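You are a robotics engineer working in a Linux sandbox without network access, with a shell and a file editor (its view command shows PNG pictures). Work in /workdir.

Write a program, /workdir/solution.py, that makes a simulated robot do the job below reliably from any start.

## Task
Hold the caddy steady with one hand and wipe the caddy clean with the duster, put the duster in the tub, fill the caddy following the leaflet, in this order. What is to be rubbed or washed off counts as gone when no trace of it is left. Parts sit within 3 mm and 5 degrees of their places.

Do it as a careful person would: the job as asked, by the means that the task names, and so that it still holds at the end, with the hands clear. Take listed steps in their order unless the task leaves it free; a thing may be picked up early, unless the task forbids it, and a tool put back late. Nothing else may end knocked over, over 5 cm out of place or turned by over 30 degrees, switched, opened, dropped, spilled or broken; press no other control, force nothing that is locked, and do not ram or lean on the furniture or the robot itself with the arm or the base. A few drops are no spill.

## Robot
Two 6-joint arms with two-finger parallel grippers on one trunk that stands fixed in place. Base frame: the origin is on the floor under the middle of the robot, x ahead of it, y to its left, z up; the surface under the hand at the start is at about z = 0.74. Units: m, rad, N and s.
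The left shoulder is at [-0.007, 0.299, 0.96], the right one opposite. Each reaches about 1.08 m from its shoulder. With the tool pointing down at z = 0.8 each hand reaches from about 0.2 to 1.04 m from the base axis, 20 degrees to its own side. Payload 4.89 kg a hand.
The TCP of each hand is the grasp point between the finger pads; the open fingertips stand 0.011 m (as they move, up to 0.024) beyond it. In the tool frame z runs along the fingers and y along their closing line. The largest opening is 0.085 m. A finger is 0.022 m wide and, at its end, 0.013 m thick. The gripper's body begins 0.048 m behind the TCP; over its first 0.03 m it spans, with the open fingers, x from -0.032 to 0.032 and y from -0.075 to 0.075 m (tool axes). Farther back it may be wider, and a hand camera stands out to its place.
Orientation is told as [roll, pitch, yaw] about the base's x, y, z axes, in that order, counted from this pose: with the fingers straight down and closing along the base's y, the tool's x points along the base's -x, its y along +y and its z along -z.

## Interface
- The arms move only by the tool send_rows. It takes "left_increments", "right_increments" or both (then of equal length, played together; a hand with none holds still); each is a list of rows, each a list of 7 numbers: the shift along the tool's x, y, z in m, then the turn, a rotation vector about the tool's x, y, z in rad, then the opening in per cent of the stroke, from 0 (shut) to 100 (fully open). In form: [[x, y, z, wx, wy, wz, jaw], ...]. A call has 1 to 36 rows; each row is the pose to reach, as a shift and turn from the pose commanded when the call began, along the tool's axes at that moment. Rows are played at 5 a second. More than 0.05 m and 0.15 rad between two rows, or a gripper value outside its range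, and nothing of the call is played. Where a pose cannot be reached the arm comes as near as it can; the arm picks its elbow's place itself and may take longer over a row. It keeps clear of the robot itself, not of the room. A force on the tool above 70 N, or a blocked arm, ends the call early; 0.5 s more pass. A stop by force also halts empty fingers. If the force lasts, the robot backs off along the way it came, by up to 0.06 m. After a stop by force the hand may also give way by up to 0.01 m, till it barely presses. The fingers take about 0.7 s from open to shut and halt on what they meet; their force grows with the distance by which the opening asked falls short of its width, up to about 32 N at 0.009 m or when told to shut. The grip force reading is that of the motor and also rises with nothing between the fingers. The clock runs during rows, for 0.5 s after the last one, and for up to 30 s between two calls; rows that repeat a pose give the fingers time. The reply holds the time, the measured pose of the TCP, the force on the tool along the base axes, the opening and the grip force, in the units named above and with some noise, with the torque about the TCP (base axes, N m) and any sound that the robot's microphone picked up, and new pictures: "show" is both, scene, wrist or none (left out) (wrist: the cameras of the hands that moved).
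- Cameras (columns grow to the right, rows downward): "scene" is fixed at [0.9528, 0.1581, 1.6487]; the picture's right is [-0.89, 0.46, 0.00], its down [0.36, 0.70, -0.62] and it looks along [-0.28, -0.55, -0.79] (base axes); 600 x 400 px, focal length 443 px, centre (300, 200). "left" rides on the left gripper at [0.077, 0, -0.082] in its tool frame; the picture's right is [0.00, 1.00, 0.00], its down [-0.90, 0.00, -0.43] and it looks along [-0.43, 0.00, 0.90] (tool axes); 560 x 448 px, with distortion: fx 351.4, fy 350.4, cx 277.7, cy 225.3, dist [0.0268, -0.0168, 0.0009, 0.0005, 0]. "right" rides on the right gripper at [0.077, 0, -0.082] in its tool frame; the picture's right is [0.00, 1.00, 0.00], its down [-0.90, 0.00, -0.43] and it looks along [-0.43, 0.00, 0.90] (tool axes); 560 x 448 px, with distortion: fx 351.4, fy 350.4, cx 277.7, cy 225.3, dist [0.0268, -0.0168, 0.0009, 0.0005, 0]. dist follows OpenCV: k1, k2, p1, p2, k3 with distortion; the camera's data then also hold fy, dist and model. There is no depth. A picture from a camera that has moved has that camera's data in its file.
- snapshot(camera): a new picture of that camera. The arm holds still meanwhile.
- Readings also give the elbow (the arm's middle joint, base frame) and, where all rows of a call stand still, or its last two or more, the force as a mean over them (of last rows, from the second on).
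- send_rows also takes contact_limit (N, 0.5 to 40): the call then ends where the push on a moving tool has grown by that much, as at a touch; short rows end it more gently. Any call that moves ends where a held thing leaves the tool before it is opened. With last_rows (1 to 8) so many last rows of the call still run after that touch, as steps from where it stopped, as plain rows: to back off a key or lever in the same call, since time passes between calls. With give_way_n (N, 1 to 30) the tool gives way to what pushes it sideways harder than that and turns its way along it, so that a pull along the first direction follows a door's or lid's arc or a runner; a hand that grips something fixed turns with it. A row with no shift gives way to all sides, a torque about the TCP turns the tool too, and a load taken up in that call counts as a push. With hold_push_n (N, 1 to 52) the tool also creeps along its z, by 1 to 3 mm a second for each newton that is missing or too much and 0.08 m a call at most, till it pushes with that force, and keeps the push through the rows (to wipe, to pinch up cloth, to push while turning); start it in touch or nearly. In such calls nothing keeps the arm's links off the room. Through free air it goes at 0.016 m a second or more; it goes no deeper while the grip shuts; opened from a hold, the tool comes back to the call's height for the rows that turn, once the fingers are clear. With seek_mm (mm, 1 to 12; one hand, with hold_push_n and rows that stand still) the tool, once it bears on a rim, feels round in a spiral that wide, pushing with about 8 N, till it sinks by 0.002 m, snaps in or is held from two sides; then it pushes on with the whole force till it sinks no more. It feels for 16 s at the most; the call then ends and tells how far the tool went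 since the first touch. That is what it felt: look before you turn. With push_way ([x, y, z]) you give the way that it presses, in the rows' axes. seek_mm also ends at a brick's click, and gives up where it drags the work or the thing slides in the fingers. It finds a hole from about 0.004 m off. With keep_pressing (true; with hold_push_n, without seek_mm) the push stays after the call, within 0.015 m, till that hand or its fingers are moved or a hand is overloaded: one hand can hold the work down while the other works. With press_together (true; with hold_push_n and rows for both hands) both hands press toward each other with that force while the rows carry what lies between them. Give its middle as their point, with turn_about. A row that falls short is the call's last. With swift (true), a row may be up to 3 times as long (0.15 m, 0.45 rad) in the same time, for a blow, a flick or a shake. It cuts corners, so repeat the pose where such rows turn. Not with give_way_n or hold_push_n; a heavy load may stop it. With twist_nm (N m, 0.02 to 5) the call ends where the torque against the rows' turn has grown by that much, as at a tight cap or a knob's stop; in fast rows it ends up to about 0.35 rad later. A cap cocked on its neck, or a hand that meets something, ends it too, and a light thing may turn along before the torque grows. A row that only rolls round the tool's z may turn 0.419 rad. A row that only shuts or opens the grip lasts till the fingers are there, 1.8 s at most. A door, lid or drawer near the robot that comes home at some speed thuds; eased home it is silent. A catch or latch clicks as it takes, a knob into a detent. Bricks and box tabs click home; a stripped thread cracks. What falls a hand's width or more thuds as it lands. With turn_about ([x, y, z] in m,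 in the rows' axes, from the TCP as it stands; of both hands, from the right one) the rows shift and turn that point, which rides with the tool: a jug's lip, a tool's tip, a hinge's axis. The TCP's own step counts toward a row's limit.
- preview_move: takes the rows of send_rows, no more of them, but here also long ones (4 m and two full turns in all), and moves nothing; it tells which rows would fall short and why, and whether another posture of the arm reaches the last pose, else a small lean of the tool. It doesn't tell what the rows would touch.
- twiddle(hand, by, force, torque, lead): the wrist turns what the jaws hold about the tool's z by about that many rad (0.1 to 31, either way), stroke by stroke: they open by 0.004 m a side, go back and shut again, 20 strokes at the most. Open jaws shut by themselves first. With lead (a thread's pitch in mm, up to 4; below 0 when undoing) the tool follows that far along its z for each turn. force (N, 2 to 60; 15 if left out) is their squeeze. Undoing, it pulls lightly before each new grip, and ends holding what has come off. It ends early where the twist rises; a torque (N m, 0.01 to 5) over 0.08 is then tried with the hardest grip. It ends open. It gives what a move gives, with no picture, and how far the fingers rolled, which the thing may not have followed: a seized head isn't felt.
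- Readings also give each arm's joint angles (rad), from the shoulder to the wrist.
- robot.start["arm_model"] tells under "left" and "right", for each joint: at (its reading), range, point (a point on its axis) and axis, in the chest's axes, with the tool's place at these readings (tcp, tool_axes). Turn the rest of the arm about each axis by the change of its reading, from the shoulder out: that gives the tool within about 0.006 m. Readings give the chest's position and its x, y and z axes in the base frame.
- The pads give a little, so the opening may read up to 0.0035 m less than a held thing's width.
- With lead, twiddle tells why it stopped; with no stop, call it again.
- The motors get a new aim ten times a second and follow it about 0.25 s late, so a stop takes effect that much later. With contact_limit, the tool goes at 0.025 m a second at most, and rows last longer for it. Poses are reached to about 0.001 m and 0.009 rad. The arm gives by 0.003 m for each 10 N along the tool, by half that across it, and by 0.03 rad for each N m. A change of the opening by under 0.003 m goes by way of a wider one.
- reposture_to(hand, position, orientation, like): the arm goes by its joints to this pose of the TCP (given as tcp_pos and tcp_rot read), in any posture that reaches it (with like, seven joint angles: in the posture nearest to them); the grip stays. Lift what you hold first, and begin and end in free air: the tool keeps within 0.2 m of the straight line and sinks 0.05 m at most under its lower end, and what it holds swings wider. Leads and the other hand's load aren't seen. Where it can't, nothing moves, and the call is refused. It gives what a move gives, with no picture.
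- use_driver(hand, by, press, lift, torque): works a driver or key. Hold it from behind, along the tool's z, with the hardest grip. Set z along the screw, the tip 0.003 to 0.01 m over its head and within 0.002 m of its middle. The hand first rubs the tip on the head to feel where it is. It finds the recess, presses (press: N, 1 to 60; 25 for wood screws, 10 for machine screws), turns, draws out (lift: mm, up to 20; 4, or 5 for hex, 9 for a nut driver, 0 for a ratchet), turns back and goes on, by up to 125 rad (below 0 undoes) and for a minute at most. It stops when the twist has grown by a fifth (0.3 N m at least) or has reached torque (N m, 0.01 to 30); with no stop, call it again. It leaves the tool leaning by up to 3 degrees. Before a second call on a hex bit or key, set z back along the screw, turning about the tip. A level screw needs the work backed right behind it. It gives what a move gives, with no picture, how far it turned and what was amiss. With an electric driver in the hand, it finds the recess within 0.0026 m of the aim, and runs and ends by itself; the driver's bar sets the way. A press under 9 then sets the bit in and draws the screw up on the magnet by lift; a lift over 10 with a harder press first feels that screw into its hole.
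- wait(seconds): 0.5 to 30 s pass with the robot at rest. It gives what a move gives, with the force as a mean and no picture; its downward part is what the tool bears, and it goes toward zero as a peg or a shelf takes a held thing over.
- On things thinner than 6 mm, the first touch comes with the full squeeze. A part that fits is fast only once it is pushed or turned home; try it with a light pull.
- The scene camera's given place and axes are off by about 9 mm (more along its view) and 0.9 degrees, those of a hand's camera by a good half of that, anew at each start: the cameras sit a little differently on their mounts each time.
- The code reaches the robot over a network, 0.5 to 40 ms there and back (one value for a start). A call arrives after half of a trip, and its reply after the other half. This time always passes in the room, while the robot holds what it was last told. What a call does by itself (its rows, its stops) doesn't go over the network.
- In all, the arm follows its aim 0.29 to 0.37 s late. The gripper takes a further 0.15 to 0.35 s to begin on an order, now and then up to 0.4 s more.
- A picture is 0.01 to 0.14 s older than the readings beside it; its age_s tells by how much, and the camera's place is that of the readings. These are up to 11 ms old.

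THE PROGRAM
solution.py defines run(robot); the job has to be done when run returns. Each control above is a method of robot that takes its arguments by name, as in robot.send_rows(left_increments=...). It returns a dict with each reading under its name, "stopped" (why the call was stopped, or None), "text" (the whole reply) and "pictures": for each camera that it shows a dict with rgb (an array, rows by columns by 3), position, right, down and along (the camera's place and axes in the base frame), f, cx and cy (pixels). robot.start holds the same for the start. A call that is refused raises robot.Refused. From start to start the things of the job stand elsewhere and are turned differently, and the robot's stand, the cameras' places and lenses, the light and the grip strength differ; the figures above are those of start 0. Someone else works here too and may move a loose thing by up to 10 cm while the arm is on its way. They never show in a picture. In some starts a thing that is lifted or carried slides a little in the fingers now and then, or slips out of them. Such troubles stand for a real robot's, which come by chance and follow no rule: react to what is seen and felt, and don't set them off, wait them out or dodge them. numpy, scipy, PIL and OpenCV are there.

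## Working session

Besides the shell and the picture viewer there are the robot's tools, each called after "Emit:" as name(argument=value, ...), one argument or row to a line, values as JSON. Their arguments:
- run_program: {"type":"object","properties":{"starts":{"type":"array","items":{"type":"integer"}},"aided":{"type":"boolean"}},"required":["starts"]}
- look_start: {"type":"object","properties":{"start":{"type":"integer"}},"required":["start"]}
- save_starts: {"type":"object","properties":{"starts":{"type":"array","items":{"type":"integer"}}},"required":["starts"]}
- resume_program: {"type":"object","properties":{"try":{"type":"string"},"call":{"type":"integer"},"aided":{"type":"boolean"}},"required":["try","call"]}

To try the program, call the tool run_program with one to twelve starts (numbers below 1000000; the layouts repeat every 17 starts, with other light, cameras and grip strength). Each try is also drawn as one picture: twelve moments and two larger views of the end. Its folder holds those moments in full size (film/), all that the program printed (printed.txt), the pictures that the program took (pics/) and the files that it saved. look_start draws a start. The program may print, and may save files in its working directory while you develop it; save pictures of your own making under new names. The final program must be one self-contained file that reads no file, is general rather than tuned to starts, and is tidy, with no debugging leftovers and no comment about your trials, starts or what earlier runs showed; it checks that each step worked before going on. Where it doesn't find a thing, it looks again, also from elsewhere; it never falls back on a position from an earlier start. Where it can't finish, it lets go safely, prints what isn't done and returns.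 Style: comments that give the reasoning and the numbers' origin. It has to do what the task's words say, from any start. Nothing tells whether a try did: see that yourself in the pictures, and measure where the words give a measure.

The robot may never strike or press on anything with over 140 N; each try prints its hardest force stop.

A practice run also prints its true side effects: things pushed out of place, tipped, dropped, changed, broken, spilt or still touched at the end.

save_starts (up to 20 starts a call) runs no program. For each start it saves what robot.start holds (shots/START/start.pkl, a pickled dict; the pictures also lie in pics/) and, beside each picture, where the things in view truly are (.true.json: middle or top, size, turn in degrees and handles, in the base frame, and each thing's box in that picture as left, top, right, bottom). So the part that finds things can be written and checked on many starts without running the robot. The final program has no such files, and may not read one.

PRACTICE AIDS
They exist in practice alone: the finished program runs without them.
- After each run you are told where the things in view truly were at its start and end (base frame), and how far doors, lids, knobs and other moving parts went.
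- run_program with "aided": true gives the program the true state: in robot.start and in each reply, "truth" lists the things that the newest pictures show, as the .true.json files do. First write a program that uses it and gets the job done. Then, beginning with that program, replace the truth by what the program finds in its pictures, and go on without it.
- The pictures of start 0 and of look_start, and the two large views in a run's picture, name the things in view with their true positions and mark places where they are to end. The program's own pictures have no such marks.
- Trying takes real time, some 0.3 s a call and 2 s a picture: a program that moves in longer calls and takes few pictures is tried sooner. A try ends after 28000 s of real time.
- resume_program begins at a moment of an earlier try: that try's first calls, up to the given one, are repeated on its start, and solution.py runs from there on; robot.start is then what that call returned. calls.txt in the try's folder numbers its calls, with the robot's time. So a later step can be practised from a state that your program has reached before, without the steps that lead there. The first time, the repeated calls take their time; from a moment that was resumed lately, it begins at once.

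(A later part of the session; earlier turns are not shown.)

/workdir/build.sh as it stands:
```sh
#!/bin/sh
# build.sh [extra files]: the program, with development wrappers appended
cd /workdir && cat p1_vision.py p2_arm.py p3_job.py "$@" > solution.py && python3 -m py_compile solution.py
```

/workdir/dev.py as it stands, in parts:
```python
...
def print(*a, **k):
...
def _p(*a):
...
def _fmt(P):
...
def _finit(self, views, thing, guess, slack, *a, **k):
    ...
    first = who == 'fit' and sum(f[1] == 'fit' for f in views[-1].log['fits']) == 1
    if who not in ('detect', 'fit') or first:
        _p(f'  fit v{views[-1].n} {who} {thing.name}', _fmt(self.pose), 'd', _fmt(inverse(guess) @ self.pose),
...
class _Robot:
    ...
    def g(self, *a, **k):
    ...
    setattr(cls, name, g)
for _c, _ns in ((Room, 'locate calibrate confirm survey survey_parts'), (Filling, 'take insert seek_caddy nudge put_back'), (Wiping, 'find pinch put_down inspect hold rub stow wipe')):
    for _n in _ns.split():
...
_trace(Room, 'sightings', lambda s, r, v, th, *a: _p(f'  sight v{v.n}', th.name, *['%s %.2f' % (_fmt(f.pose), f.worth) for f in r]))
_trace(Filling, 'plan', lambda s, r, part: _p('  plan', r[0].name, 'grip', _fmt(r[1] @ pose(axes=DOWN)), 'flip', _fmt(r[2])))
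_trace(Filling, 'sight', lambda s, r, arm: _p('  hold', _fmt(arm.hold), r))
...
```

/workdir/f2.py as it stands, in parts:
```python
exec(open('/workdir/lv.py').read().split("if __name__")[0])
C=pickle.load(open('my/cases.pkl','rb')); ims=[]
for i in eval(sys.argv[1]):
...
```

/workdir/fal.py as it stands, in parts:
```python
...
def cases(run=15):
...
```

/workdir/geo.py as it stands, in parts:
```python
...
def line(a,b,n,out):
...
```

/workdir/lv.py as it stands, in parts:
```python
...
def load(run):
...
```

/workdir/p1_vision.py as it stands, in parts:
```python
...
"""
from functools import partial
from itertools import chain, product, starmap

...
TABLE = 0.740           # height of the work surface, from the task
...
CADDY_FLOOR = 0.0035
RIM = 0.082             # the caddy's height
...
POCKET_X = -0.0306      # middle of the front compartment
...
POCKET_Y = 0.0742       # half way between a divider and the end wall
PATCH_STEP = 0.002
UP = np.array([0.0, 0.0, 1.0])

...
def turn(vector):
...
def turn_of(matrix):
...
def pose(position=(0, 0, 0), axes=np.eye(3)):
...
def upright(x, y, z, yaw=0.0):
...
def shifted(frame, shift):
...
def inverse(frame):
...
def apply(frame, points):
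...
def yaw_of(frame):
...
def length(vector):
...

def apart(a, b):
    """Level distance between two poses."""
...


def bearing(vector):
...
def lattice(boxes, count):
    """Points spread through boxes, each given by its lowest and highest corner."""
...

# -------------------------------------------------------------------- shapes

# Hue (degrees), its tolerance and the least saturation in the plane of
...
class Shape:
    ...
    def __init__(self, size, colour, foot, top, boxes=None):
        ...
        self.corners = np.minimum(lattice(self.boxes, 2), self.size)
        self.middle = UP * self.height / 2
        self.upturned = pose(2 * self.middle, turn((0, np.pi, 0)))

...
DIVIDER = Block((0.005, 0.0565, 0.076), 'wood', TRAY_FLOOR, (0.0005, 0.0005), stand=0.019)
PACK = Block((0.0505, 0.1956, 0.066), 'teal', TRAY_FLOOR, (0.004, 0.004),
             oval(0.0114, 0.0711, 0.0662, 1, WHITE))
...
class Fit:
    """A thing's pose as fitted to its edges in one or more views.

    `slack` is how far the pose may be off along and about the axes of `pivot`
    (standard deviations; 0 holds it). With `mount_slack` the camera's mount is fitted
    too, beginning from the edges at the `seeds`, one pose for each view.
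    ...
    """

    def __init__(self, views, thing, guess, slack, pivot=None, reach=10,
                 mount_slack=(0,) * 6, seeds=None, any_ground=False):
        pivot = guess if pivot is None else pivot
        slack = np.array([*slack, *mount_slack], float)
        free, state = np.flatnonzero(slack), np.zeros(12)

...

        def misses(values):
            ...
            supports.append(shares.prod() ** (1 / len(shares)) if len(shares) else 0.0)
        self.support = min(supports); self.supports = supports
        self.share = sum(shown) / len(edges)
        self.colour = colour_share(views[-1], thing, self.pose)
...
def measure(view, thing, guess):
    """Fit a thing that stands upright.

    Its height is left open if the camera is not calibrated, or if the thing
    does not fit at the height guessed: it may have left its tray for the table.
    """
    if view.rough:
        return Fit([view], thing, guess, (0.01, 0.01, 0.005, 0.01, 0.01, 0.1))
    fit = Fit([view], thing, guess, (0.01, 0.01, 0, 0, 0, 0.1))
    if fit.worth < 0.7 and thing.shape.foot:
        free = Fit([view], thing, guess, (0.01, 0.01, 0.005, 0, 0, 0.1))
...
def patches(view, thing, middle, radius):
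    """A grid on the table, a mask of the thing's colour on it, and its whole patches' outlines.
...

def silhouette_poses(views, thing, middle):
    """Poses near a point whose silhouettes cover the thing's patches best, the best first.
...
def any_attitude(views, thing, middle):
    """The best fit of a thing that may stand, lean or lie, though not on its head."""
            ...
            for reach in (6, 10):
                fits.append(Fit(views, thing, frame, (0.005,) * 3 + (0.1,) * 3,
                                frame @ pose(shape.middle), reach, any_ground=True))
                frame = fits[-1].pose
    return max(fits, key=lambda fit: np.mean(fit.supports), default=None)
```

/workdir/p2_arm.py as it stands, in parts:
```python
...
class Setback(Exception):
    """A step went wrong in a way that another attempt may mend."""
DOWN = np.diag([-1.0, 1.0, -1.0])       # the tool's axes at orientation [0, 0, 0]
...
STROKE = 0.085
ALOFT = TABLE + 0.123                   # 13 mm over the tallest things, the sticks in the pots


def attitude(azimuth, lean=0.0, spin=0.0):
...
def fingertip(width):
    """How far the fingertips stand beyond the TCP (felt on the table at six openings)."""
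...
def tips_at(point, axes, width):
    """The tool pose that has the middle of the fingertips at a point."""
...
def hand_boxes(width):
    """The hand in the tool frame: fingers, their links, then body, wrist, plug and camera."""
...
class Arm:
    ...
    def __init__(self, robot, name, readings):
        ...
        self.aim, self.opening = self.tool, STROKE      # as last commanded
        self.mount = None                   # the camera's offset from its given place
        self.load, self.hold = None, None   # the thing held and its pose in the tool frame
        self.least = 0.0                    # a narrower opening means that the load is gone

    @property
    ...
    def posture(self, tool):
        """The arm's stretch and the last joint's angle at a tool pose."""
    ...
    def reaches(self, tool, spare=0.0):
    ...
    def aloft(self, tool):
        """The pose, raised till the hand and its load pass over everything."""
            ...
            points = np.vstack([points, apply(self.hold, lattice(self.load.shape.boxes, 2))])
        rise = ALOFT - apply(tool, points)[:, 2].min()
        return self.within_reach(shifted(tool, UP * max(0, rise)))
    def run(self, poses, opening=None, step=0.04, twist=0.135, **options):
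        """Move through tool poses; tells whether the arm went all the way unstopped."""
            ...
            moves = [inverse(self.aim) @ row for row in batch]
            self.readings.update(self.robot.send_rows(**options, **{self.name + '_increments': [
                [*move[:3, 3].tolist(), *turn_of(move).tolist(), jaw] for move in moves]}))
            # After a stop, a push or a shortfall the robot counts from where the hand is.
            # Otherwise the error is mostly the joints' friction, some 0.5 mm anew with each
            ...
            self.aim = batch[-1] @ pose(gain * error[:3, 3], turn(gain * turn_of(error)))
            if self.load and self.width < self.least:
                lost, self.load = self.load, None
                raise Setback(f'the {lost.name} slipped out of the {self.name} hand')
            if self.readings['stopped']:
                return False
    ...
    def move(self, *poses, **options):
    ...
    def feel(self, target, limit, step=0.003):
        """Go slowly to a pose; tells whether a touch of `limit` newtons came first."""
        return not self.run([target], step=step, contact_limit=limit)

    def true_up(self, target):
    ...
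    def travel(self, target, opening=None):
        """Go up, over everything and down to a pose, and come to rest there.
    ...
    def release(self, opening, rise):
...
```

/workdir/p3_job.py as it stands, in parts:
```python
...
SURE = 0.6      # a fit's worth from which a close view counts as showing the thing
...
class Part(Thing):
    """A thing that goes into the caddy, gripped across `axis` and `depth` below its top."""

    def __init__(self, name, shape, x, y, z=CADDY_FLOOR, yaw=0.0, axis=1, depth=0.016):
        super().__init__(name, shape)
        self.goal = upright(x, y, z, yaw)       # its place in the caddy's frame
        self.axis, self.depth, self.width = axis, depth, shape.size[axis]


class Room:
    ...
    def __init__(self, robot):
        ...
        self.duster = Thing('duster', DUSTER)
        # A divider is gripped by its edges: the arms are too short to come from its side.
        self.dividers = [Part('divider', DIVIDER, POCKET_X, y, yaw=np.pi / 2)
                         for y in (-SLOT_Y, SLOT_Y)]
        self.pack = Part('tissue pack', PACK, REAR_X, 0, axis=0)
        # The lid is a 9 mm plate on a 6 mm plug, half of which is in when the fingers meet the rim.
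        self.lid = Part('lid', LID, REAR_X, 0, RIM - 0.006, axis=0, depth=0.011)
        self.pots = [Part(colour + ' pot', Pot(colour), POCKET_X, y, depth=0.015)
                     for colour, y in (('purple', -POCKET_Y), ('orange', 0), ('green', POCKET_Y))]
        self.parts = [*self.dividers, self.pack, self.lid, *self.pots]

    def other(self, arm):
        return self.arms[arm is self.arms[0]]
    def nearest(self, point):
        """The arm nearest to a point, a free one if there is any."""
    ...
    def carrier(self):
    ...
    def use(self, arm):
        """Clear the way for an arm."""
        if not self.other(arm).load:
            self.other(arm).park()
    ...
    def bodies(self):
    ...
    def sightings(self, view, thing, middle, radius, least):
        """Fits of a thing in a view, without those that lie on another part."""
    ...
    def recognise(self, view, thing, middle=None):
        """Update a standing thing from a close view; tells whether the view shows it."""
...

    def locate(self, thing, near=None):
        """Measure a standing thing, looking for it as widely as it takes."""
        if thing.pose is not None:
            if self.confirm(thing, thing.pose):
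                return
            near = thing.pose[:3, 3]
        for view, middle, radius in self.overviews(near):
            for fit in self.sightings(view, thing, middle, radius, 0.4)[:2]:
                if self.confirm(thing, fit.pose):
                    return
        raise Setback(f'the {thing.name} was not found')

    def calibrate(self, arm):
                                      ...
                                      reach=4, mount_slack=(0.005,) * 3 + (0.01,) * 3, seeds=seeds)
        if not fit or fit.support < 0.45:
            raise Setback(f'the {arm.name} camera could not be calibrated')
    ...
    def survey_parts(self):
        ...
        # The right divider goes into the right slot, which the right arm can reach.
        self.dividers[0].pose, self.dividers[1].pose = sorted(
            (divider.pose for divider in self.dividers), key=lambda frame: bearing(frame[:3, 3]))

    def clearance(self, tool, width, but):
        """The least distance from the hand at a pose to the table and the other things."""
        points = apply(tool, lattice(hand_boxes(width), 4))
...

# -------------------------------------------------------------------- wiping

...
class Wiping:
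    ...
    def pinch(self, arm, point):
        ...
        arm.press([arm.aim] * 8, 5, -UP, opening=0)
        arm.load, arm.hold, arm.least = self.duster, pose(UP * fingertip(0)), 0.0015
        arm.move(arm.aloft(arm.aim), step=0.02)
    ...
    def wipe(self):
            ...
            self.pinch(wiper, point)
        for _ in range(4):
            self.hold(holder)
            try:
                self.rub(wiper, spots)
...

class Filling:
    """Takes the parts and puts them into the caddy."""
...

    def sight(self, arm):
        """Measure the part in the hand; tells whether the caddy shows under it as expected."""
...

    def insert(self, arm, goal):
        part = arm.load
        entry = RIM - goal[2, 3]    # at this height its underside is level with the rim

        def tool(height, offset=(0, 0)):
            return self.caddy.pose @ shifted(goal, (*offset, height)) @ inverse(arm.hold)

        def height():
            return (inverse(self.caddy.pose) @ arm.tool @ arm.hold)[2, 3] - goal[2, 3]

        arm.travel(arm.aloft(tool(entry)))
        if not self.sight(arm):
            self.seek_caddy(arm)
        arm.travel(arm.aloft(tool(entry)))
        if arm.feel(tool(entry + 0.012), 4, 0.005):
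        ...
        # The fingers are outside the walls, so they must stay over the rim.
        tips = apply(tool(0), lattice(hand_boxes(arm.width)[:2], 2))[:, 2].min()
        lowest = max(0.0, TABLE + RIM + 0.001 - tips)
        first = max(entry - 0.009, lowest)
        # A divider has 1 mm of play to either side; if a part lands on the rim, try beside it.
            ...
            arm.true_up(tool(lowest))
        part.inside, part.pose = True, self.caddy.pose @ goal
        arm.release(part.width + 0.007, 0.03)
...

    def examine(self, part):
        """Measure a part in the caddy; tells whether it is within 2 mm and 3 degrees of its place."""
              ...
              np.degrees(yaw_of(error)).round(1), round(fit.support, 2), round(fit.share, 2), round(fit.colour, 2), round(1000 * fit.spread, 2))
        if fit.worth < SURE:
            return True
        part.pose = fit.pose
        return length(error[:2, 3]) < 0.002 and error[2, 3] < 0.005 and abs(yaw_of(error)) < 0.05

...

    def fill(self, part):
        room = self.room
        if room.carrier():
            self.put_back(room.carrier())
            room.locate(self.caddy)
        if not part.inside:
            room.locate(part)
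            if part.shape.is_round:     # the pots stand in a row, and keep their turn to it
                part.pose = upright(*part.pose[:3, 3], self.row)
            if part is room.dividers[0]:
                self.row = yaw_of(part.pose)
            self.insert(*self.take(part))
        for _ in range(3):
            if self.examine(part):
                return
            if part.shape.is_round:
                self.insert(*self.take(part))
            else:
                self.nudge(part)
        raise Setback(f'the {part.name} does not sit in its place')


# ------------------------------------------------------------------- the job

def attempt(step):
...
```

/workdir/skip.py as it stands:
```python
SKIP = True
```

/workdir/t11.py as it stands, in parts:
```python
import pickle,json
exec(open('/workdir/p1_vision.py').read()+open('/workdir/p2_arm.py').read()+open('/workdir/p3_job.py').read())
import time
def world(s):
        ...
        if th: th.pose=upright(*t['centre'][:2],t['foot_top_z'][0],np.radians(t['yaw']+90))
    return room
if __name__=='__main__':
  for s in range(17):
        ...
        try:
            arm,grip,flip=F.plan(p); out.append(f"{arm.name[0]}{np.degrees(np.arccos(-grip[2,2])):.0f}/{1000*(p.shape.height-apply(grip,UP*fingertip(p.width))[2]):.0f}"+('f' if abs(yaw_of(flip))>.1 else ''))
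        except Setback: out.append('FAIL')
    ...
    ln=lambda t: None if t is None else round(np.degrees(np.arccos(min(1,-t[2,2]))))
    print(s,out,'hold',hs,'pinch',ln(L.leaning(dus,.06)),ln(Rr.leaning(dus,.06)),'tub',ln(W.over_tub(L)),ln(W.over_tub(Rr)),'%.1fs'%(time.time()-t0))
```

View /workdir/my/a.png

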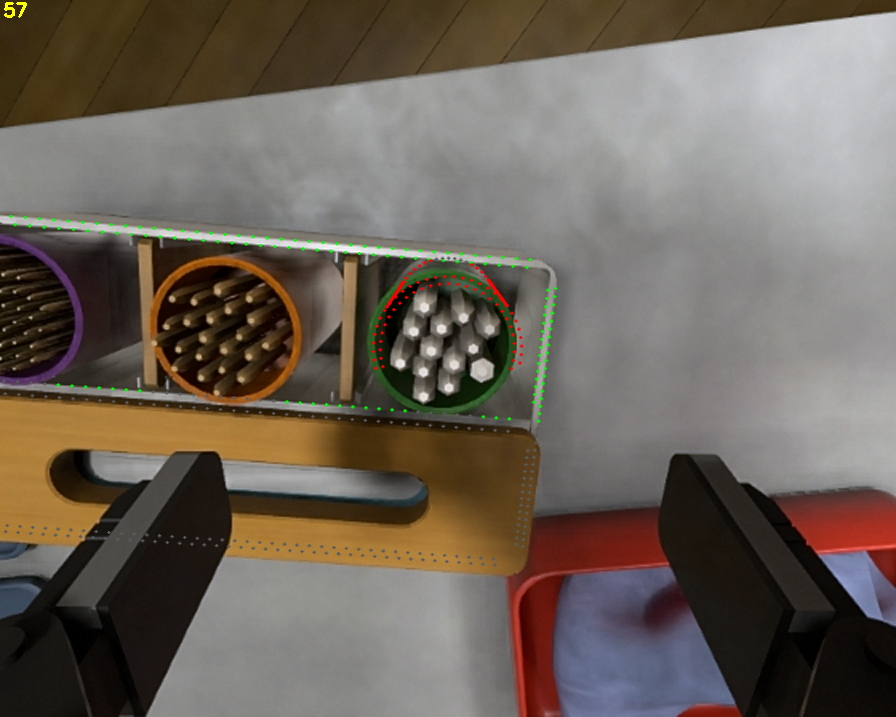

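```bash
cd /workdir && python3 - <<'EOF'
s=open('p1_vision.py').read()
def rep(a,b,n=1):
    global s
    assert s.count(a)>=1,a
    s=s.replace(a,b)
rep('''    return max(fits, key=lambda fit: np.mean(fit.supports), default=None)
''','''    return max(fits, key=lambda fit: fit.support, default=None)
''')
rep("        self.support = min(supports); self.supports = supports\n","        self.support = np.mean(supports); self.supports = supports\n")
rep('''    """Fit a thing that stands upright.

    Its height is left open if the camera is not calibrated, or if the thing
    does not fit at the height guessed: it may have left its tray for the table.
    """
    if view.rough:
        return Fit([view], thing, guess, (0.01, 0.01, 0.005, 0.01, 0.01, 0.1))
    fit = Fit([view], thing, guess, (0.01, 0.01, 0, 0, 0, 0.1))
''','''    """Fit a thing whose tilt is known.

    Its height is left open if the camera is not calibrated, or if the thing
    does not fit at the height guessed: it may have left its tray for the table.
    """
    if view.rough:
        return Fit([view], thing, guess, (0.01, 0.01, 0.005, 0.01, 0.01, 0.1))
    fit = Fit([view], thing, guess, (0.01, 0.01, 0, 0, 0, 0.1))
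''')
rep('''    `slack` is how far the pose may be off along and about the axes of `pivot`
    (standard deviations; 0 holds it). With `mount_slack`''','''    `slack` is how far the pose may be off along and about the axes of `pivot`, or else
    the room's axes (standard deviations; 0 holds it). With `mount_slack`''')
rep("        pivot = guess if pivot is None else pivot\n","        pivot = pose(apply(guess, thing.shape.middle)) if pivot is None else pivot\n")
rep('''(0.005,) * 3 + (0.1,) * 3,
                                frame @ pose(shape.middle), reach, any_ground=True))''','''(0.005,) * 3 + (0.1,) * 3, reach=reach,
                                any_ground=True))''')
rep('''# -------------------------------------------------------------------- shapes
''','''def gap(points, frame, boxes):
    """The least distance from points to boxes that are given in a frame."""
    local = apply(inverse(frame), points)[:, None]
    outside = np.maximum(np.maximum(boxes[:, 0] - local, local - boxes[:, 1]), 0)
    return np.sqrt((outside ** 2).sum(2).min())


# -------------------------------------------------------------------- shapes
''')
rep('''        self.middle = UP * self.height / 2
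''','''        self.points = lattice(self.boxes, 7)
        self.middle = UP * self.height / 2
''')
rep("PATCH_STEP = 0.002\n","ALOFT = TABLE + 0.123   # 13 mm over the tallest things, the sticks in the pots\nPATCH_STEP = 0.002\n")
open('p1_vision.py','w').write(s)

s=open('p2_arm.py').read()
rep("ALOFT = TABLE + 0.123                   # 13 mm over the tallest things, the sticks in the pots\n","")
rep('''        self.mount = None ''','''        self.ceiling = ALOFT                # the height at which it passes over everything
        self.mount = None ''')
rep("        rise = ALOFT - apply(tool","        rise = self.ceiling - apply(tool")
rep('''            self.readings.update(self.robot.send_rows(**options, **{self.name + '_increments': [
                [*move[:3, 3].tolist(), *turn_of(move).tolist(), jaw] for move in moves]}))
''','''            moves = [[*move[:3, 3].tolist(), *turn_of(move).tolist(), jaw] for move in moves]
            try:
                reply = self.robot.send_rows(**options, **{self.name + '_increments': moves})
            except self.robot.Refused as refusal:
                raise Setback(f'the {self.name} arm refused a move: {refusal}') from refusal
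            self.readings.update(reply)
''')
rep('''                lost, self.load = self.load, None
''','''                lost, self.load = self.load, None
                lost.pose = self.tool @ self.hold
''')
rep('''        return not self.run([target], step=step, contact_limit=limit)
''','''        if not self.run([target], step=step, contact_limit=limit) and not self.readings['stopped']:
            raise Setback(f'the {self.name} arm fell short')
        return bool(self.readings['stopped'])
''')
rep('''        self.least = 0.0                    # a narrower opening means that the load is gone
''','''        self.span = 0.0                     # the load's width between the fingers
''')
rep("            if self.load and self.width < self.least:\n","            if self.load and self.width < max(0.0015, self.span - 0.012):\n")
open('p2_arm.py','w').write(s)

s=open('p3_job.py').read()
rep('''    """A thing that goes into the caddy, gripped across `axis` and `depth` below its top."""

    def __init__(self, name, shape, x, y, z=CADDY_FLOOR, yaw=0.0, axis=1, depth=0.016):
        super().__init__(name, shape)
        self.goal = upright(x, y, z, yaw)       # its place in the caddy's frame
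        self.axis, self.depth, self.width = axis, depth, shape.size[axis]
''','''    """A thing that goes into the caddy, gripped `depth` deep across one of its `axes`."""

    def __init__(self, name, shape, x, y, z=CADDY_FLOOR, yaw=0.0, axes=(1,), depth=0.016):
        super().__init__(name, shape)
        self.goal = upright(x, y, z, yaw)       # its place in the caddy's frame
        self.entry = RIM - z                    # so high over it, it is level with the rim
        self.axes, self.depth = axes, depth
        self.twins = [pose(), upright(0, 0, 0, np.pi)]      # turns that leave it the same
        if shape is DIVIDER:
            self.twins += [shape.upturned @ twin for twin in self.twins]
        self.misses = []                        # tool poses at which the fingers missed it
''')
rep('''        # A divider is gripped by its edges: the arms are too short to come from its side.
        self.dividers = [Part('divider', DIVIDER, POCKET_X, y, yaw=np.pi / 2)
''','''        # A divider is best gripped by its edges: so the hand can lean towards its stand.
        self.dividers = [Part('divider', DIVIDER, POCKET_X, y, yaw=np.pi / 2, axes=(1, 0, 2))
''')
rep("REAR_X, 0, axis=0)","REAR_X, 0, axes=(0,))")
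rep("RIM - 0.006, axis=0,","RIM - 0.006, axes=(0,),")
rep('''        self.parts = [*self.dividers, self.pack, self.lid, *self.pots]
''','''        self.parts = [*self.dividers, self.pack, self.lid, *self.pots]
        self.shelf = None       # where the pack stood at first, turned like the trays
''')
rep('''        """Clear the way for an arm."""
''','''        """Clear the way for an arm, and let it pass over a fallen part that sticks up."""
        held = [each.load for each in self.arms]
        arm.ceiling = self.other(arm).ceiling = max([ALOFT] + [
            apply(frame, thing.shape.corners)[:, 2].max() + 0.023
            for thing, frame, _ in self.bodies() if thing not in held])
''')
rep('''    def locate(self, thing, near=None):
        """Measure a standing thing, looking for it as widely as it takes."""
''','''    def study(self, part, point):
        """Look from three sides at what may be a fallen part; tells whether it is."""
        views = [self.look(self.nearest(point), point, 0.30, spin) for spin in (0.0, 1.5, -1.5)]
        fit = any_attitude(views, part, point)
        if fit is None or fit.support < 0.7:
            return False
        part.pose = fit.pose
        return True

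    def locate(self, thing, near=None):
        """Measure a thing, looking for it as widely as it takes."""
''')
rep('''        for view, middle, radius in self.overviews(near):
            for fit in self.sightings(view, thing, middle, radius, 0.4)[:2]:
                if self.confirm(thing, fit.pose):
                    return
''','''        studied = []
        for view, middle, radius in self.overviews(near):
            for fit in self.sightings(view, thing, middle, radius, 0.4)[:2]:
                if self.confirm(thing, fit.pose):
                    return
            for point in likely_spots(view, thing, middle, radius) if thing in self.parts else []:
                # A pot may roll for a while, so a spot gets a second chance.
                if sum(length(point - each) < 0.04 for each in studied) < 2:
                    studied.append(point)
                    if self.study(thing, point):
                        return
''')
rep("            near = thing.pose[:3, 3]\n","            near = np.append(thing.pose[:2, 3], TABLE)\n")
rep('''        self.dividers[0].pose, self.dividers[1].pose = sorted(
            (divider.pose for divider in self.dividers), key=lambda frame: bearing(frame[:3, 3]))
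''','''        self.dividers[0].pose, self.dividers[1].pose = sorted(
            (divider.pose for divider in self.dividers), key=lambda frame: bearing(frame[:3, 3]))
        yaws = [yaw_of(part.pose) for part in (*self.dividers, self.pack, self.lid)]
        self.shelf = upright(*self.pack.pose[:3, 3], np.median(yaws))
''')
i=s.index("    def clearance(self"); j=s.index("# -------------------------------------------------------------------- wiping")
s=s[:i]+'''    def clearance(self, tool, width, gripped):
        """The least distance from the hand at a pose to the table and the things."""
        hand = hand_boxes(width)
        points = apply(tool, lattice(hand, 4))
        gaps = [points[:, 2].min() - TABLE]
        for thing, frame, boxes in self.bodies():
            if thing is not gripped and apart(frame, tool) < 0.4:
                gaps += [gap(points, frame, boxes), gap(apply(frame, thing.shape.points), tool, hand)]
        return min(gaps)


'''+s[j:]
rep("arm.load, arm.hold, arm.least = self.duster, pose(UP * fingertip(0)), 0.0015","arm.load, arm.hold, arm.span = self.duster, pose(UP * fingertip(0)), 0.0")
rep("if not fit or fit.support < 0.45:","if not fit or fit.support < 0.55:")
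i=s.index("class Filling:"); j=s.index("    def sight(self, arm):")
s=s[:i]+'''Grip = namedtuple('Grip', 'cost frame tool width')  # the part's pose, and the tool's in its frame


def lean_of(tool):
    return np.arccos(np.clip(-tool[2, 2], -1, 1))


def lowest_tip(tool, width):
    return apply(tool, lattice(hand_boxes(width)[:2], 2))[:, 2].min()


class Filling:
    """Takes the parts and puts them into the caddy."""
    SPARE = 0.014       # the fingers come down this much wider than the part
    MOST_LEAN = 0.86    # 49 degrees each way are enough to stand up a part that lies

    def __init__(self, room):
        self.room, self.caddy = room, room.caddy
        self.current = None

    def grips(self, part):
        """The ways to grip a part as it stands or lies, leaning about the fingers' closing line.

        The pads are aimed at a point near a face or in the middle, with the tips 8 mm beyond it.
        """
        shape, frames = part.shape, [part.pose]
        spreads = np.maximum(shape.size / 2 + 0.008 - part.depth, 0)
        if shape.is_round:      # a standing pot is best gripped along its row, a lying one level
            top = part.pose[:3, 2]
            across = unit(np.cross(top, self.room.shelf[:3, 0] if top[2] > 0.9 else UP))
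            frames = [pose(part.pose[:3, 3], np.c_[np.cross(across, top), across, top])
                      @ upright(0, 0, 0, yaw) for yaw in np.radians((0, 30, -30, 60, -60, 90))]
            spreads *= UP
        ground = apply(part.pose, shape.corners)[:, 2].min()
        for frame, axis in product(frames, part.axes):
            up, closing, width = frame[2, :3], np.eye(3)[axis], shape.size[axis]
            if abs(up[axis]) > 0.6:
                continue
            points = product(*[np.unique(spread * np.linspace(-1, 1, 5 if spread > 0.05 else 3))
                               for spread in spreads * (1 - closing)])
            for point, lean, sense, beyond in product(
                    points, np.radians(range(-48, 49, 3)), (1, -1), (0.008, 0.004)):
                z = turn(closing * lean) @ unit(closing * up[axis] - up)
                tool = tips_at(shape.middle + point + beyond * z,
                               np.c_[np.cross(sense * closing, z), sense * closing, z], width)
                if lean_of(frame @ tool) > self.MOST_LEAN or z @ point > 0.002:
                    continue
                rise = max(0, ground + 0.0005 - lowest_tip(frame @ tool, width))
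                cost = (lean_of(frame @ tool) / 2 + 8 * length(point[:2]) + 0.3 * (beyond < 0.008)
                        + 0.5 * (frame is not frames[0]) + part.axes.index(axis)
                        + 2 * sum(np.abs(frame @ tool - miss).max() < 0.2
                                  and apart(frame @ tool, miss) < 0.02 for miss in part.misses))
                yield Grip(cost, frame, shifted(tool, up * rise), width)

    def rests(self, part):
        """Poses, each with a cost, in which to lay a part aside for a better grip.

        The pack's place is free, or else the pack's top is, and both hands reach it. A pot
        or divider is laid with its top towards the robot, so that a leaning hand can take it.
        """
        room, pack = self.room, self.room.pack
        taken = part is not pack and not pack.inside
        ground = pack.pose @ pose(UP * PACK.height) if taken else room.shelf
        if part not in room.dividers:
            yield 0, ground
        if part not in (pack, room.lid):
            for yaw in np.radians(range(-120, 121, 30)):
                lying = pose((0 if taken else -0.03, 0, part.shape.size[0] / 2),
                             turn(UP * yaw) @ turn((0, -np.pi / 2, 0)))
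                yield 0.5 + abs(yaw), ground @ lying @ pose(-part.shape.middle)

    def plan(self, part):
        """The arm, the grip, and the pose to carry the part to; tells whether that is its place.

        The hand leans as little as the arm's reach and the things around allow.
        """
        room = self.room
        grips = [(arm, grip) for grip in self.grips(part) for arm in room.arms
                 if arm.reaches(shifted(grip.frame @ grip.tool, UP * 0.02), 0.002)]

        def options(places, final):
            for (arm, grip), (cost, place), twin in product(grips, places, part.twins):
                start, end = grip.frame @ grip.tool, place @ twin @ grip.tool
                if lean_of(end) > self.MOST_LEAN:
                    continue
                # The fingers stay over the rim, so a part falls the last of the way.
                fall = max(0, (TABLE + RIM if final else place[2, 3] - 0.03)
                           - lowest_tip(end, grip.width))
                above = shifted(end, UP * (part.entry + 0.015 if final else 0.03))
                # On its way up the part may be drawn in by 2 cm without meeting its neighbours.
                lifted = shifted(start, UP * (ALOFT - part.pose[2, 3]))
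                if (fall < 0.035 and arm.reaches(above, 0.005)
                        and arm.posture(lifted)[0] < arm.STRETCH + 0.015):
                    spins = arm.posture(start)[1], arm.posture(above)[1]
                    cost += (grip.cost + lean_of(end) / 2 + 15 * fall
                             + 0.05 * (abs(spins[1] - spins[0]) + abs(spins[0]))
                             + 0.5 * (length(turn_of(inverse(start) @ end)) > 2.2))
                    yield cost, arm, grip, place @ twin

        clearances = {}

        def clear(grip, least):
            if id(grip) not in clearances:
                opening = min(STROKE, grip.width + self.SPARE)
                own = gap(part.shape.points, grip.tool, hand_boxes(grip.width)[6:])
                clearances[id(grip)] = min([own] + [
                    room.clearance(grip.frame @ grip.tool @ pose((0, 0, -back)), opening, part)
                    for back in (0, 0.025, 0.055) if own > 0])
            return clearances[id(grip)] >= least

        for final in (True, False):
            places = [(0, self.caddy.pose @ part.goal)] if final else list(self.rests(part))
            ranked = sorted(options(places, final), key=lambda option: option[0])
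            for least, (_, arm, grip, place) in product((0.003, 0.0008), ranked):
                if clear(grip, least):
                    return arm, grip, place, final
        raise Setback(f'no hand can take the {part.name} where it is')

    def take(self, part, arm, grip):
        """Grip a part and lift it."""
        room, opening = self.room, min(STROKE, grip.width + self.SPARE)
        part.pose = grip.frame
        room.use(arm).travel(grip.frame @ grip.tool @ pose((0, 0, -0.055)), opening)
        if not room.recognise(room.view(arm), part) or apart(part.pose, grip.frame) > 0.015:
            raise Setback(f'the {part.name} is not where it was')
        if part.shape.is_round and part.pose[2, 2] > 0.9:
            part.pose = pose(part.pose[:3, 3], grip.frame[:3, :3])
        tool = part.pose @ grip.tool
        arm.move(tool @ pose((0, 0, -0.035)))
        touched = arm.feel(tool, 5, 0.004)
        if not touched:
            arm.grip(0)
        if touched or not -0.005 < arm.width - grip.width < 0.002:     # the pads give 3.5 mm
            part.misses.append(tool)
            arm.release(opening, 0.04)
            raise Setback(f'the fingers missed the {part.name}')
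        # The fingers have centred the part between them and turned it square to their pads.
        offset = (inverse(arm.tool) @ part.pose - inverse(grip.tool))[:3, 3]
        arm.load, arm.hold = part, shifted(inverse(grip.tool), offset * (1, 0, 1))
        arm.span, part.inside = grip.width, False
        arm.move(shifted(arm.aim, UP * 0.02), step=0.007)

'''+s[j:]
i=s.index("    def insert(self, arm, goal):"); j=s.index("        arm.travel(arm.aloft(tool(entry)))\n        if not self.sight")
s=s[:i]+'''    def insert(self, arm, goal):
        """Put the held part at its goal, a pose in the caddy's frame."""
        part, entry = arm.load, arm.load.entry

        def tool(height, offset=(0, 0)):
            return self.caddy.pose @ shifted(goal, (*offset, height)) @ inverse(arm.hold)

        def height():
            return (inverse(self.caddy.pose) @ arm.tool @ arm.hold - goal)[2, 3]

'''+s[j:]
rep('''        arm.travel(arm.aloft(tool(entry)))
        if not self.sight(arm):
            self.seek_caddy(arm)
''','''        self.room.use(arm).travel(arm.aloft(tool(entry)))
        if not self.sight(arm):
            self.seek_caddy(arm)
        if not arm.reaches(tool(entry + 0.012), -0.003):
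            raise Setback(f'the {arm.name} hand cannot reach the caddy')
''')
rep('''        tips = apply(tool(0), lattice(hand_boxes(arm.width)[:2], 2))[:, 2].min()
        lowest = max(0.0, TABLE + RIM + 0.001 - tips)
''','''        lowest = max(0.0, TABLE + RIM + 0.001 - lowest_tip(tool(0), arm.width))
''')
i=s.index("        part.inside, part.pose = True, self.caddy.pose @ goal"); j=s.index("    def examine(self")
s=s[:i]+'''        part.inside, part.pose = True, self.caddy.pose @ part.goal
        arm.release(arm.span + 0.007, 0.03)

    def set_down(self, arm, place):
        """Lower the held part till it rests at a pose, and let go."""
        part, tool = arm.load, place @ inverse(arm.hold)
        self.room.use(arm).travel(arm.aloft(tool))
        arm.feel(shifted(tool, -UP * 0.001), 4, 0.005)
        part.pose = place
        arm.release(min(STROKE, arm.span + self.SPARE), 0.03)

    def carry(self, part):
        """Take a part to its place, or else to where it can be taken better."""
        arm, grip, place, final = self.plan(part)
        goal = inverse(self.caddy.pose) @ place
        self.take(part, arm, grip)
        if final:
            self.insert(arm, goal)
        else:
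            self.set_down(arm, place)

'''+s[j:]
rep('''        if fit.worth < SURE:
            return True
''','''        if fit.worth < SURE:
            part.inside = False
            raise Setback(f'the {part.name} does not show in its place')
''')
i=s.index("    def fill(self, part):")
s=s[:i]+'''    def fill(self, part):
        room, arm = self.room, self.room.carrier()
        if arm:
            self.set_down(arm, arm.load.pose)
        if self.current is part:    # after a setback nothing is taken for granted
            room.locate(self.caddy)
        self.current = part
        for _ in range(6):
            if not part.inside:
                room.locate(part)
                # It may have fallen into its place.
                places = (self.caddy.pose @ part.goal @ twin for twin in part.twins)
                part.inside = any(length((place - part.pose)[:3, 3]) < 0.012
                                  and place[:3, 2] @ part.pose[:3, 2] > 0.998 for place in places)
            if part.inside and self.examine(part):
                return
            if part.inside and not part.shape.is_round:
                self.nudge(part)
            else:
                self.carry(part)
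        raise Setback(f'the {part.name} does not sit in its place')


'''+s[s.index("# ------------------------------------------------------------------- the job"):]
rep("    for _ in range(4):\n        try:\n            step()","    for _ in range(6):\n        try:\n            step()")
open('p3_job.py','w').write(s)

s=open('p1_vision.py').read()
rep('''def silhouette_poses(''','''def likely_spots(view, thing, middle, radius):
    """The middles of the two largest patches that may be the thing, 3 cm over the table."""
    grid, _, outlines = patches(view, thing, middle, radius)
    largest = 4 * np.sort(thing.shape.size)[1:].prod() / PATCH_STEP ** 2
    outlines = sorted((each for each in outlines if cv2.contourArea(each) < largest),
                      key=cv2.contourArea)[:-3:-1]
    spots = [grid[tuple(np.int32(cv2.minAreaRect(outline)[0])[::-1])] for outline in outlines]
    eye = view.camera[:3, 3]
    return [spot + (eye - spot) * 0.03 / (eye[2] - TABLE) for spot in spots]


def silhouette_poses(''')
rep('''def apart(a, b):''','''def unit(vector):
    return vector / length(vector)


def apart(a, b):''')
rep("from functools import partial\n","from collections import namedtuple\nfrom functools import partial\n")
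open('p1_vision.py','w').write(s)

s=open('t11.py').read()
rep("    return room\n","    room.shelf=room.pack.pose\n    return room\n")
rep('''arm,grip,flip=F.plan(p); out.append(f"{arm.name[0]}{np.degrees(np.arccos(-grip[2,2])):.0f}/{1000*(p.shape.height-apply(grip,UP*fingertip(p.width))[2]):.0f}"+('f' if abs(yaw_of(flip))>.1 else ''))''',
'''arm,g,pl,fin=F.plan(p); grip=g.tool; out.append(f"{arm.name[0]}{np.degrees(np.arccos(-grip[2,2])):.0f}/{1000*(p.shape.height-apply(grip,UP*fingertip(g.width))[2]):.0f}/{g.width*1000:.0f}"+('f' if abs(yaw_of(inverse(room.caddy.pose@p.goal)@pl))>.1 else '')+('' if fin else 'R'))''')
rep("    print(s,out,'hold'","    print(s,*out,'%.1fs'%(time.time()-t0)); continue\n    print(s,out,'hold'")
open('t11.py','w').write(s)
EOF
grep -h "calibrate caddy" runs/01[45]*/log.txt | grep -o "sup [0-9.]*" | sort | head -5; python3 t11.py
```

```text
sup 0.71
sup 0.73
sup 0.74
sup 0.74
sup 0.74
0 r0/16/56 r0/16/56 r0/16/50 r0/11/60 r0/15/51 r0/15/51 r0/15/51 20.8s
1 r15/16/56 r24/15/56 l0/16/50 l0/11/60 r6/15/51 l3/15/51 l27/14/51 17.4s
2 r12/16/56 l21/15/56 l0/16/50 l0/11/60 r3/15/51 l0/15/51 l24/14/51 19.4s
3 r15/16/56 l21/15/56 l0/16/50 l0/11/60 r6/15/51 l3/15/51 l21/14/51 16.7s
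4 r12/16/56 l21/15/56 l0/16/50 l0/11/60 r3/15/51 l0/15/51 l24/14/51 16.7s
5 r12/16/56 l21/15/56 l0/16/50 l0/11/60 r3/15/51 l0/15/51 l24/14/51 16.1s
6 r18/16/56 l21/15/56 l0/16/50 l0/11/60 l9/15/51 l0/15/51 l24/14/51 15.3s
7 r12/16/56 l21/15/56f l0/16/50 l0/11/60 r3/15/51 l0/15/51 r18/15/51 16.4s
8 r15/16/56 l21/15/56 l0/16/50 l0/11/60 r6/15/51 l0/15/51 l24/14/51 15.0s
9 r0/16/56 r0/16/56 r0/16/50 r0/11/60 r0/15/51 r0/15/51 r0/15/51 18.2s
10 r15/16/56 r24/15/56 l0/16/50 l0/11/60 r3/15/51 l3/15/51 l24/14/51 15.3s
11 r12/16/56 l21/15/56 l0/16/50 l0/11/60 r3/15/51 l0/15/51 l24/14/51 17.8s
12 r12/16/56 l21/15/56f l0/16/50 l0/11/60 r3/15/51 l0/15/51 r21/14/51 16.9s
13 r12/16/56 l21/15/56 l0/16/50 l0/11/60 r3/15/51 l0/15/51 l24/14/51 15.1s
14 r12/16/56 l21/15/56 l0/16/50 l0/11/60 r3/15/51 l0/15/51 l24/14/51 15.7s
15 r15/16/56 l21/15/56 l0/16/50 l0/11/60 r6/15/51 l3/15/51 l24/14/51 14.2s
16 r0/16/56 r0/16/56 r0/16/50 r0/11/60 r0/15/51 r0/15/51 r0/15/51 16.7s
```

```bash
cd /workdir && python3 - <<'EOF'
s=open('p3_job.py').read()
a='''                places = (self.caddy.pose @ part.goal @ twin for twin in part.twins)
                part.inside = any(length((place - part.pose)[:3, 3]) < 0.012
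                                  and place[:3, 2] @ part.pose[:3, 2] > 0.998 for place in places)
'''
b='''                errors = [inverse(self.caddy.pose @ part.goal) @ part.pose @ twin for twin in part.twins]
                part.inside = any(error[2, 2] > 0.998 and length(error[:3, 3] * (1, 1, 3)) < 0.013
                                  for error in errors)
'''
assert a in s; open('p3_job.py','w').write(s.replace(a,b))
s=open('f3.py').read()
s=s.replace("    return i,ims\n","    pickle.dump((f.pose,f.support),open(f'my/pose{i}.pkl','wb'))\n    return i,ims\n")
open('f3.py','w').write(s)
EOF
OMP_NUM_THREADS=1 python3 f3.py 'range(46)' | sort -n | sed 's/sil \[[^]]*\] [0-9]* //' | awk '{printf "%s ", $1} END{print ""}'
cat > f5.py <<'EOF'
from t11 import *
import os,sys
from multiprocessing import Pool
C=pickle.load(open('my/cases.pkl','rb'))
def one(i):
    c=C[i]
    if not os.path.exists(f'my/pose{i}.pkl'): return
    P,sup=pickle.load(open(f'my/pose{i}.pkl','rb'))
    if sup<0.7: return
    room=world(int(c['st'])); F=Filling(room)
    k=[p.name for p in room.parts].index(c['name']); 
    if c['name']=='divider' and c['ns'][0]>20: k=1
    for p in room.parts[:k]: p.pose=room.caddy.pose@p.goal; p.inside=True
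    part=room.parts[k]; part.pose=P; out=[]; t=time.time()
    for _ in range(3):
        try: arm,g,pl,fin=F.plan(part)
        except Setback: out.append('FAIL'); break
        out.append('%s w%.0f lean %.0f>%.0f tip %s %s'%(arm.name[0],1000*g.width,np.degrees(lean_of(g.frame@g.tool)),np.degrees(lean_of(pl@g.tool)),(1000*apply(g.tool,UP*fingertip(g.width))).round().astype(int),'IN' if fin else 'rest z%s;'%pl[:3,2].round(1)))
        if fin: break
        part.pose=pl
    print(i,c['name'],c['truth']['centre'],'z',P[:3,2].round(1),*out,'%.0fs'%(time.time()-t),flush=True)
if __name__=='__main__': Pool(2).map(one,eval(sys.argv[1]),1)
EOF
OMP_NUM_THREADS=1 timeout 400 python3 f5.py 'range(46)' | sort -n
```

```text
0 1 2 3 6 7 8 9 10 11 12 13 14 16 18 19 20 21 22 23 25 26 27 28 29 30 31 32 34 36 37 38 39 40 41 42 43 
0 divider [0.614, -0.454, 0.749] z [ 0.7 -0.7  0. ] r w76 lean 3>15 tip [-7 -2 38] rest z[ 0.7 -0.7 -0. ]; r w56 lean 48>42 tip [ 6  0 14] IN 20s
1 divider [0.614, -0.454, 0.749] z [-0.7  0.7 -0. ] r w76 lean 3>15 tip [-7  2 38] rest z[-0.7  0.7  0. ]; r w56 lean 48>42 tip [ 6  0 62] IN 21s
2 tissue pack [0.702, -0.394, 0.823] z [0.3 0.4 0.9] r w50 lean 30>1 tip [ 0  0 50] IN 2s
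3 lid [0.466, -0.504, 0.76] z [ 0. -0.  1.] r w60 lean 0>0 tip [0 0 4] IN 3s
6 divider [0.805, 0.105, 0.77] z [-0.4  0.9  0.2] FAIL 2s
7 divider [0.856, 0.144, 0.742] z [ 1.  -0.2 -0. ] l w56 lean 6>6 tip [ 1  0 39] rest z[ 1.  0. -0.]; l w56 lean 42>48 tip [-5  0 13] IN 8s
8 tissue pack [0.779, 0.075, 0.821] z [-0.  -0.5  0.9] l w50 lean 27>1 tip [ 0  0 50] IN 2s
9 purple pot [0.747, 0.347, 0.796] z [-0. -0.  1.] l w51 lean 39>39 tip [ 3  0 85] IN 8s
10 green pot [0.74, 0.009, 0.771] z [-0.9 -0.4 -0. ] l w51 lean 48>43 tip [-5  0 82] IN 1s
11 divider [0.795, 0.197, 0.753] z [-0.1  1.   0. ] FAIL 18s
12 lid [0.763, 0.171, 0.83] z [-0.  0.  1.] l w60 lean 2>0 tip [0 0 4] IN 4s
13 purple pot [0.821, 0.044, 0.802] z [-0. -0.  1.] l w51 lean 0>0 tip [ 0  0 80] IN 3s
14 green pot [0.875, -0.122, 0.797] z [-0.  0.  1.] l w51 lean 21>21 tip [ 3  0 81] IN 2s
16 divider [0.699, 0.292, 0.762] z [ 0.2  1.  -0. ] FAIL 13s
18 green pot [0.888, -0.122, 0.77] z [ 0.8 -0.6 -0. ] r w51 lean 3>0 tip [-8  0 88] rest z[-0.9 -0.5  0. ]; l w51 lean 48>42 tip [-5  0 82] IN 5s
20 tissue pack [0.789, -0.033, 0.778] z [ 0. -0.  1.] l w50 lean 3>3 tip [  0 -45  50] IN 3s
21 green pot [0.901, 0.024, 0.771] z [ 0.8  0.6 -0. ] r w51 lean 0>1 tip [-8  0  7] rest z[-0.9  0.5  0. ]; l w51 lean 48>42 tip [-5  0 82] IN 5s
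22 divider [0.912, 0.091, 0.776] z [-0.1 -0.4  0.9] l w56 lean 48>18 tip [ 8  0 36] rest z[-1.  0.  0.]; l w56 lean 48>42 tip [-6  0 62] IN 9s
23 tissue pack [0.773, 0.056, 0.819] z [ 0.  -0.5  0.9] l w50 lean 27>0 tip [ 0  0 50] IN 2s
25 tissue pack [0.785, 0.203, 0.821] z [0.  0.5 0.9] l w50 lean 27>2 tip [ 0  0 50] IN 2s
26 lid [0.695, -0.012, 0.76] z [0. 0. 1.] l w60 lean 0>0 tip [0 0 4] IN 3s
27 purple pot [0.88, -0.043, 0.797] z [-0.  0.  1.] r w51 lean 3>3 tip [ 0  0 80] IN 2s
28 orange pot [0.892, 0.055, 0.797] z [-0.  0.  1.] l w51 lean 3>3 tip [ 0  0 80] IN 2s
29 green pot [0.884, -0.124, 0.797] z [-0. -0.  1.] l w51 lean 24>24 tip [ 3  0 81] IN 2s
30 divider [0.961, 0.153, 0.742] z [ 0.8 -0.5 -0. ] l w56 lean 2>0 tip [-2  0  8] rest z[ 1.  0. -0.]; l w56 lean 48>42 tip [ 6  0 14] IN 4s
31 tissue pack [0.777, -0.033, 0.778] z [-0. -0.  1.] l w50 lean 0>0 tip [ 0  0 50] IN 2s
32 orange pot [0.827, 0.12, 0.797] z [-0.   0.3  1. ] l w51 lean 17>1 tip [ 0  0 80] IN 4s
36 lid [0.725, 0.021, 0.759] z [ 0.1 -0.   1. ] l w60 lean 8>1 tip [0 0 4] IN 3s
37 purple pot [0.698, 0.046, 0.792] z [-1.  -0.1 -0. ] l w51 lean 48>42 tip [-5  0 82] IN 1s
39 green pot [0.82, 0.156, 0.766] z [0.3 1.  0. ] r w51 lean 24>24 tip [-7  0 10] rest z[-0.9  0.5  0. ]; l w51 lean 48>42 tip [-5  0 82] IN 11s
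40 divider [0.618, -0.58, 0.761] z [-0.6 -0.8 -0. ] FAIL 3s
41 divider [0.618, -0.58, 0.761] z [-0.6 -0.8 -0. ] FAIL 4s
42 tissue pack [0.672, -0.393, 0.855] z [0. 0. 1.] r w50 lean 0>0 tip [ 0  0 50] IN 2s
43 lid [0.462, -0.521, 0.76] z [ 0. -0.  1.] r w60 lean 0>0 tip [0 0 4] IN 3s
```

```bash
cd /workdir && python3 - <<'EOF'
s=open('p3_job.py').read()
def rep(a,b):
    global s
    assert a in s,a
    s=s.replace(a,b)
rep('''                cost = (lean_of(frame @ tool) / 2 + 8 * length(point[:2]) + 0.3 * (beyond < 0.008)
''','''                lever = length(point[:2]) + length(np.cross(point, up))
                cost = (lean_of(frame @ tool) / 2 + 4 * lever + 0.3 * (beyond < 0.008)
''')
rep('''            for yaw in np.radians(range(-120, 121, 30)):
                lying = pose((0 if taken else -0.03, 0, part.shape.size[0] / 2),
                             turn(UP * yaw) @ turn((0, -np.pi / 2, 0)))
                yield 0.5 + abs(yaw), ground @ lying @ pose(-part.shape.middle)
''','''            for yaw, side in product(np.radians(range(-120, 121, 30)),
                                     [0] if part.shape.is_round else [0, 1]):
                axes = Rotation.from_euler('zyz', (side * np.pi / 2, -np.pi / 2, yaw)).as_matrix()
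                lying = pose((0 if taken else -0.03, 0, part.shape.size[side] / 2), axes)
                yield 0.5 + abs(yaw) + side, ground @ lying @ pose(-part.shape.middle)
''')
open('p3_job.py','w').write(s)
s=open('dev.py').read()
rep('''_p('  plan', r[0].name, 'grip', _fmt(r[1] @ pose(axes=DOWN)), 'flip', _fmt(r[2])))''','''_p('  plan', r[0].name, 'w%.0f lean %.0f>%.0f' % (1000 * r[1].width, np.degrees(lean_of(r[1].frame @ r[1].tool)), np.degrees(lean_of(r[2] @ r[1].tool))), 'tip', (1000 * apply(r[1].tool, UP * fingertip(r[1].width))).round(), 'to', _fmt(r[2]), r[3]))
_aa = any_attitude
def any_attitude(views, thing, middle):
    f = _aa(views, thing, middle)
    _p('STUDY', views[0].n, thing.name, middle.round(3), f and (apply(f.pose, thing.shape.middle).round(3), f.pose[:3, 2].round(2), np.round(f.supports, 2)), _truth(thing))
    return f
def _truth(part):
    key = {'divider': 'divider', 'tissue pack': 'pack', 'lid': 'lid', 'purple pot': 'tooth', 'orange pot': 'stirrer', 'green pot': 'sugar'}[part.name]
    return [(t['centre'], t['tilt']) for t in _ROOM[0].readings.get('truth', []) if key in t['name'] and 'tray' not in t['name'] and 'centre' in t]''')
rep("nudge put_back","nudge set_down")
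rep("if who not in ('detect', 'fit') or first:","if who not in ('detect', 'fit', 'any_attitude') or first:")
open('dev.py','w').write(s)
EOF
OMP_NUM_THREADS=1 timeout 400 python3 f5.py '[6,18,21,39,30,40,22]' | sort -n
echo "SEED = 1; CHANCE = dict(divider=0.3, pack=0.4, lid=0.4, pot=0.35)" > cfg.py; ./build.sh dev.py skip.py drop.py cfg.py
```

```text
6 divider [0.805, 0.105, 0.77] z [-0.4  0.9  0.2] FAIL 11s
18 green pot [0.888, -0.122, 0.77] z [ 0.8 -0.6 -0. ] r w51 lean 0>3 tip [-8  0 48] rest z[-1.  0.  0.]; l w51 lean 48>42 tip [-5  0 82] IN 5s
21 green pot [0.901, 0.024, 0.771] z [ 0.8  0.6 -0. ] r w51 lean 9>10 tip [-8  0 49] rest z[-0.9  0.5  0. ]; l w51 lean 48>42 tip [-5  0 82] IN 5s
22 divider [0.912, 0.091, 0.776] z [-0.1 -0.4  0.9] l w56 lean 48>18 tip [ 8  0 36] rest z[-1.  0.  0.]; l w56 lean 48>42 tip [-6  0 62] IN 10s
30 divider [0.961, 0.153, 0.742] z [ 0.8 -0.5 -0. ] l w56 lean 2>0 tip [-2  0  8] rest z[ 1.  0. -0.]; l w56 lean 48>42 tip [ 6  0 14] IN 4s
39 green pot [0.82, 0.156, 0.766] z [0.3 1.  0. ] r w51 lean 24>24 tip [-7  0 10] rest z[-0.9  0.5  0. ]; l w51 lean 48>42 tip [-5  0 82] IN 15s
40 divider [0.618, -0.58, 0.761] z [-0.6 -0.8 -0. ] FAIL 7s
```

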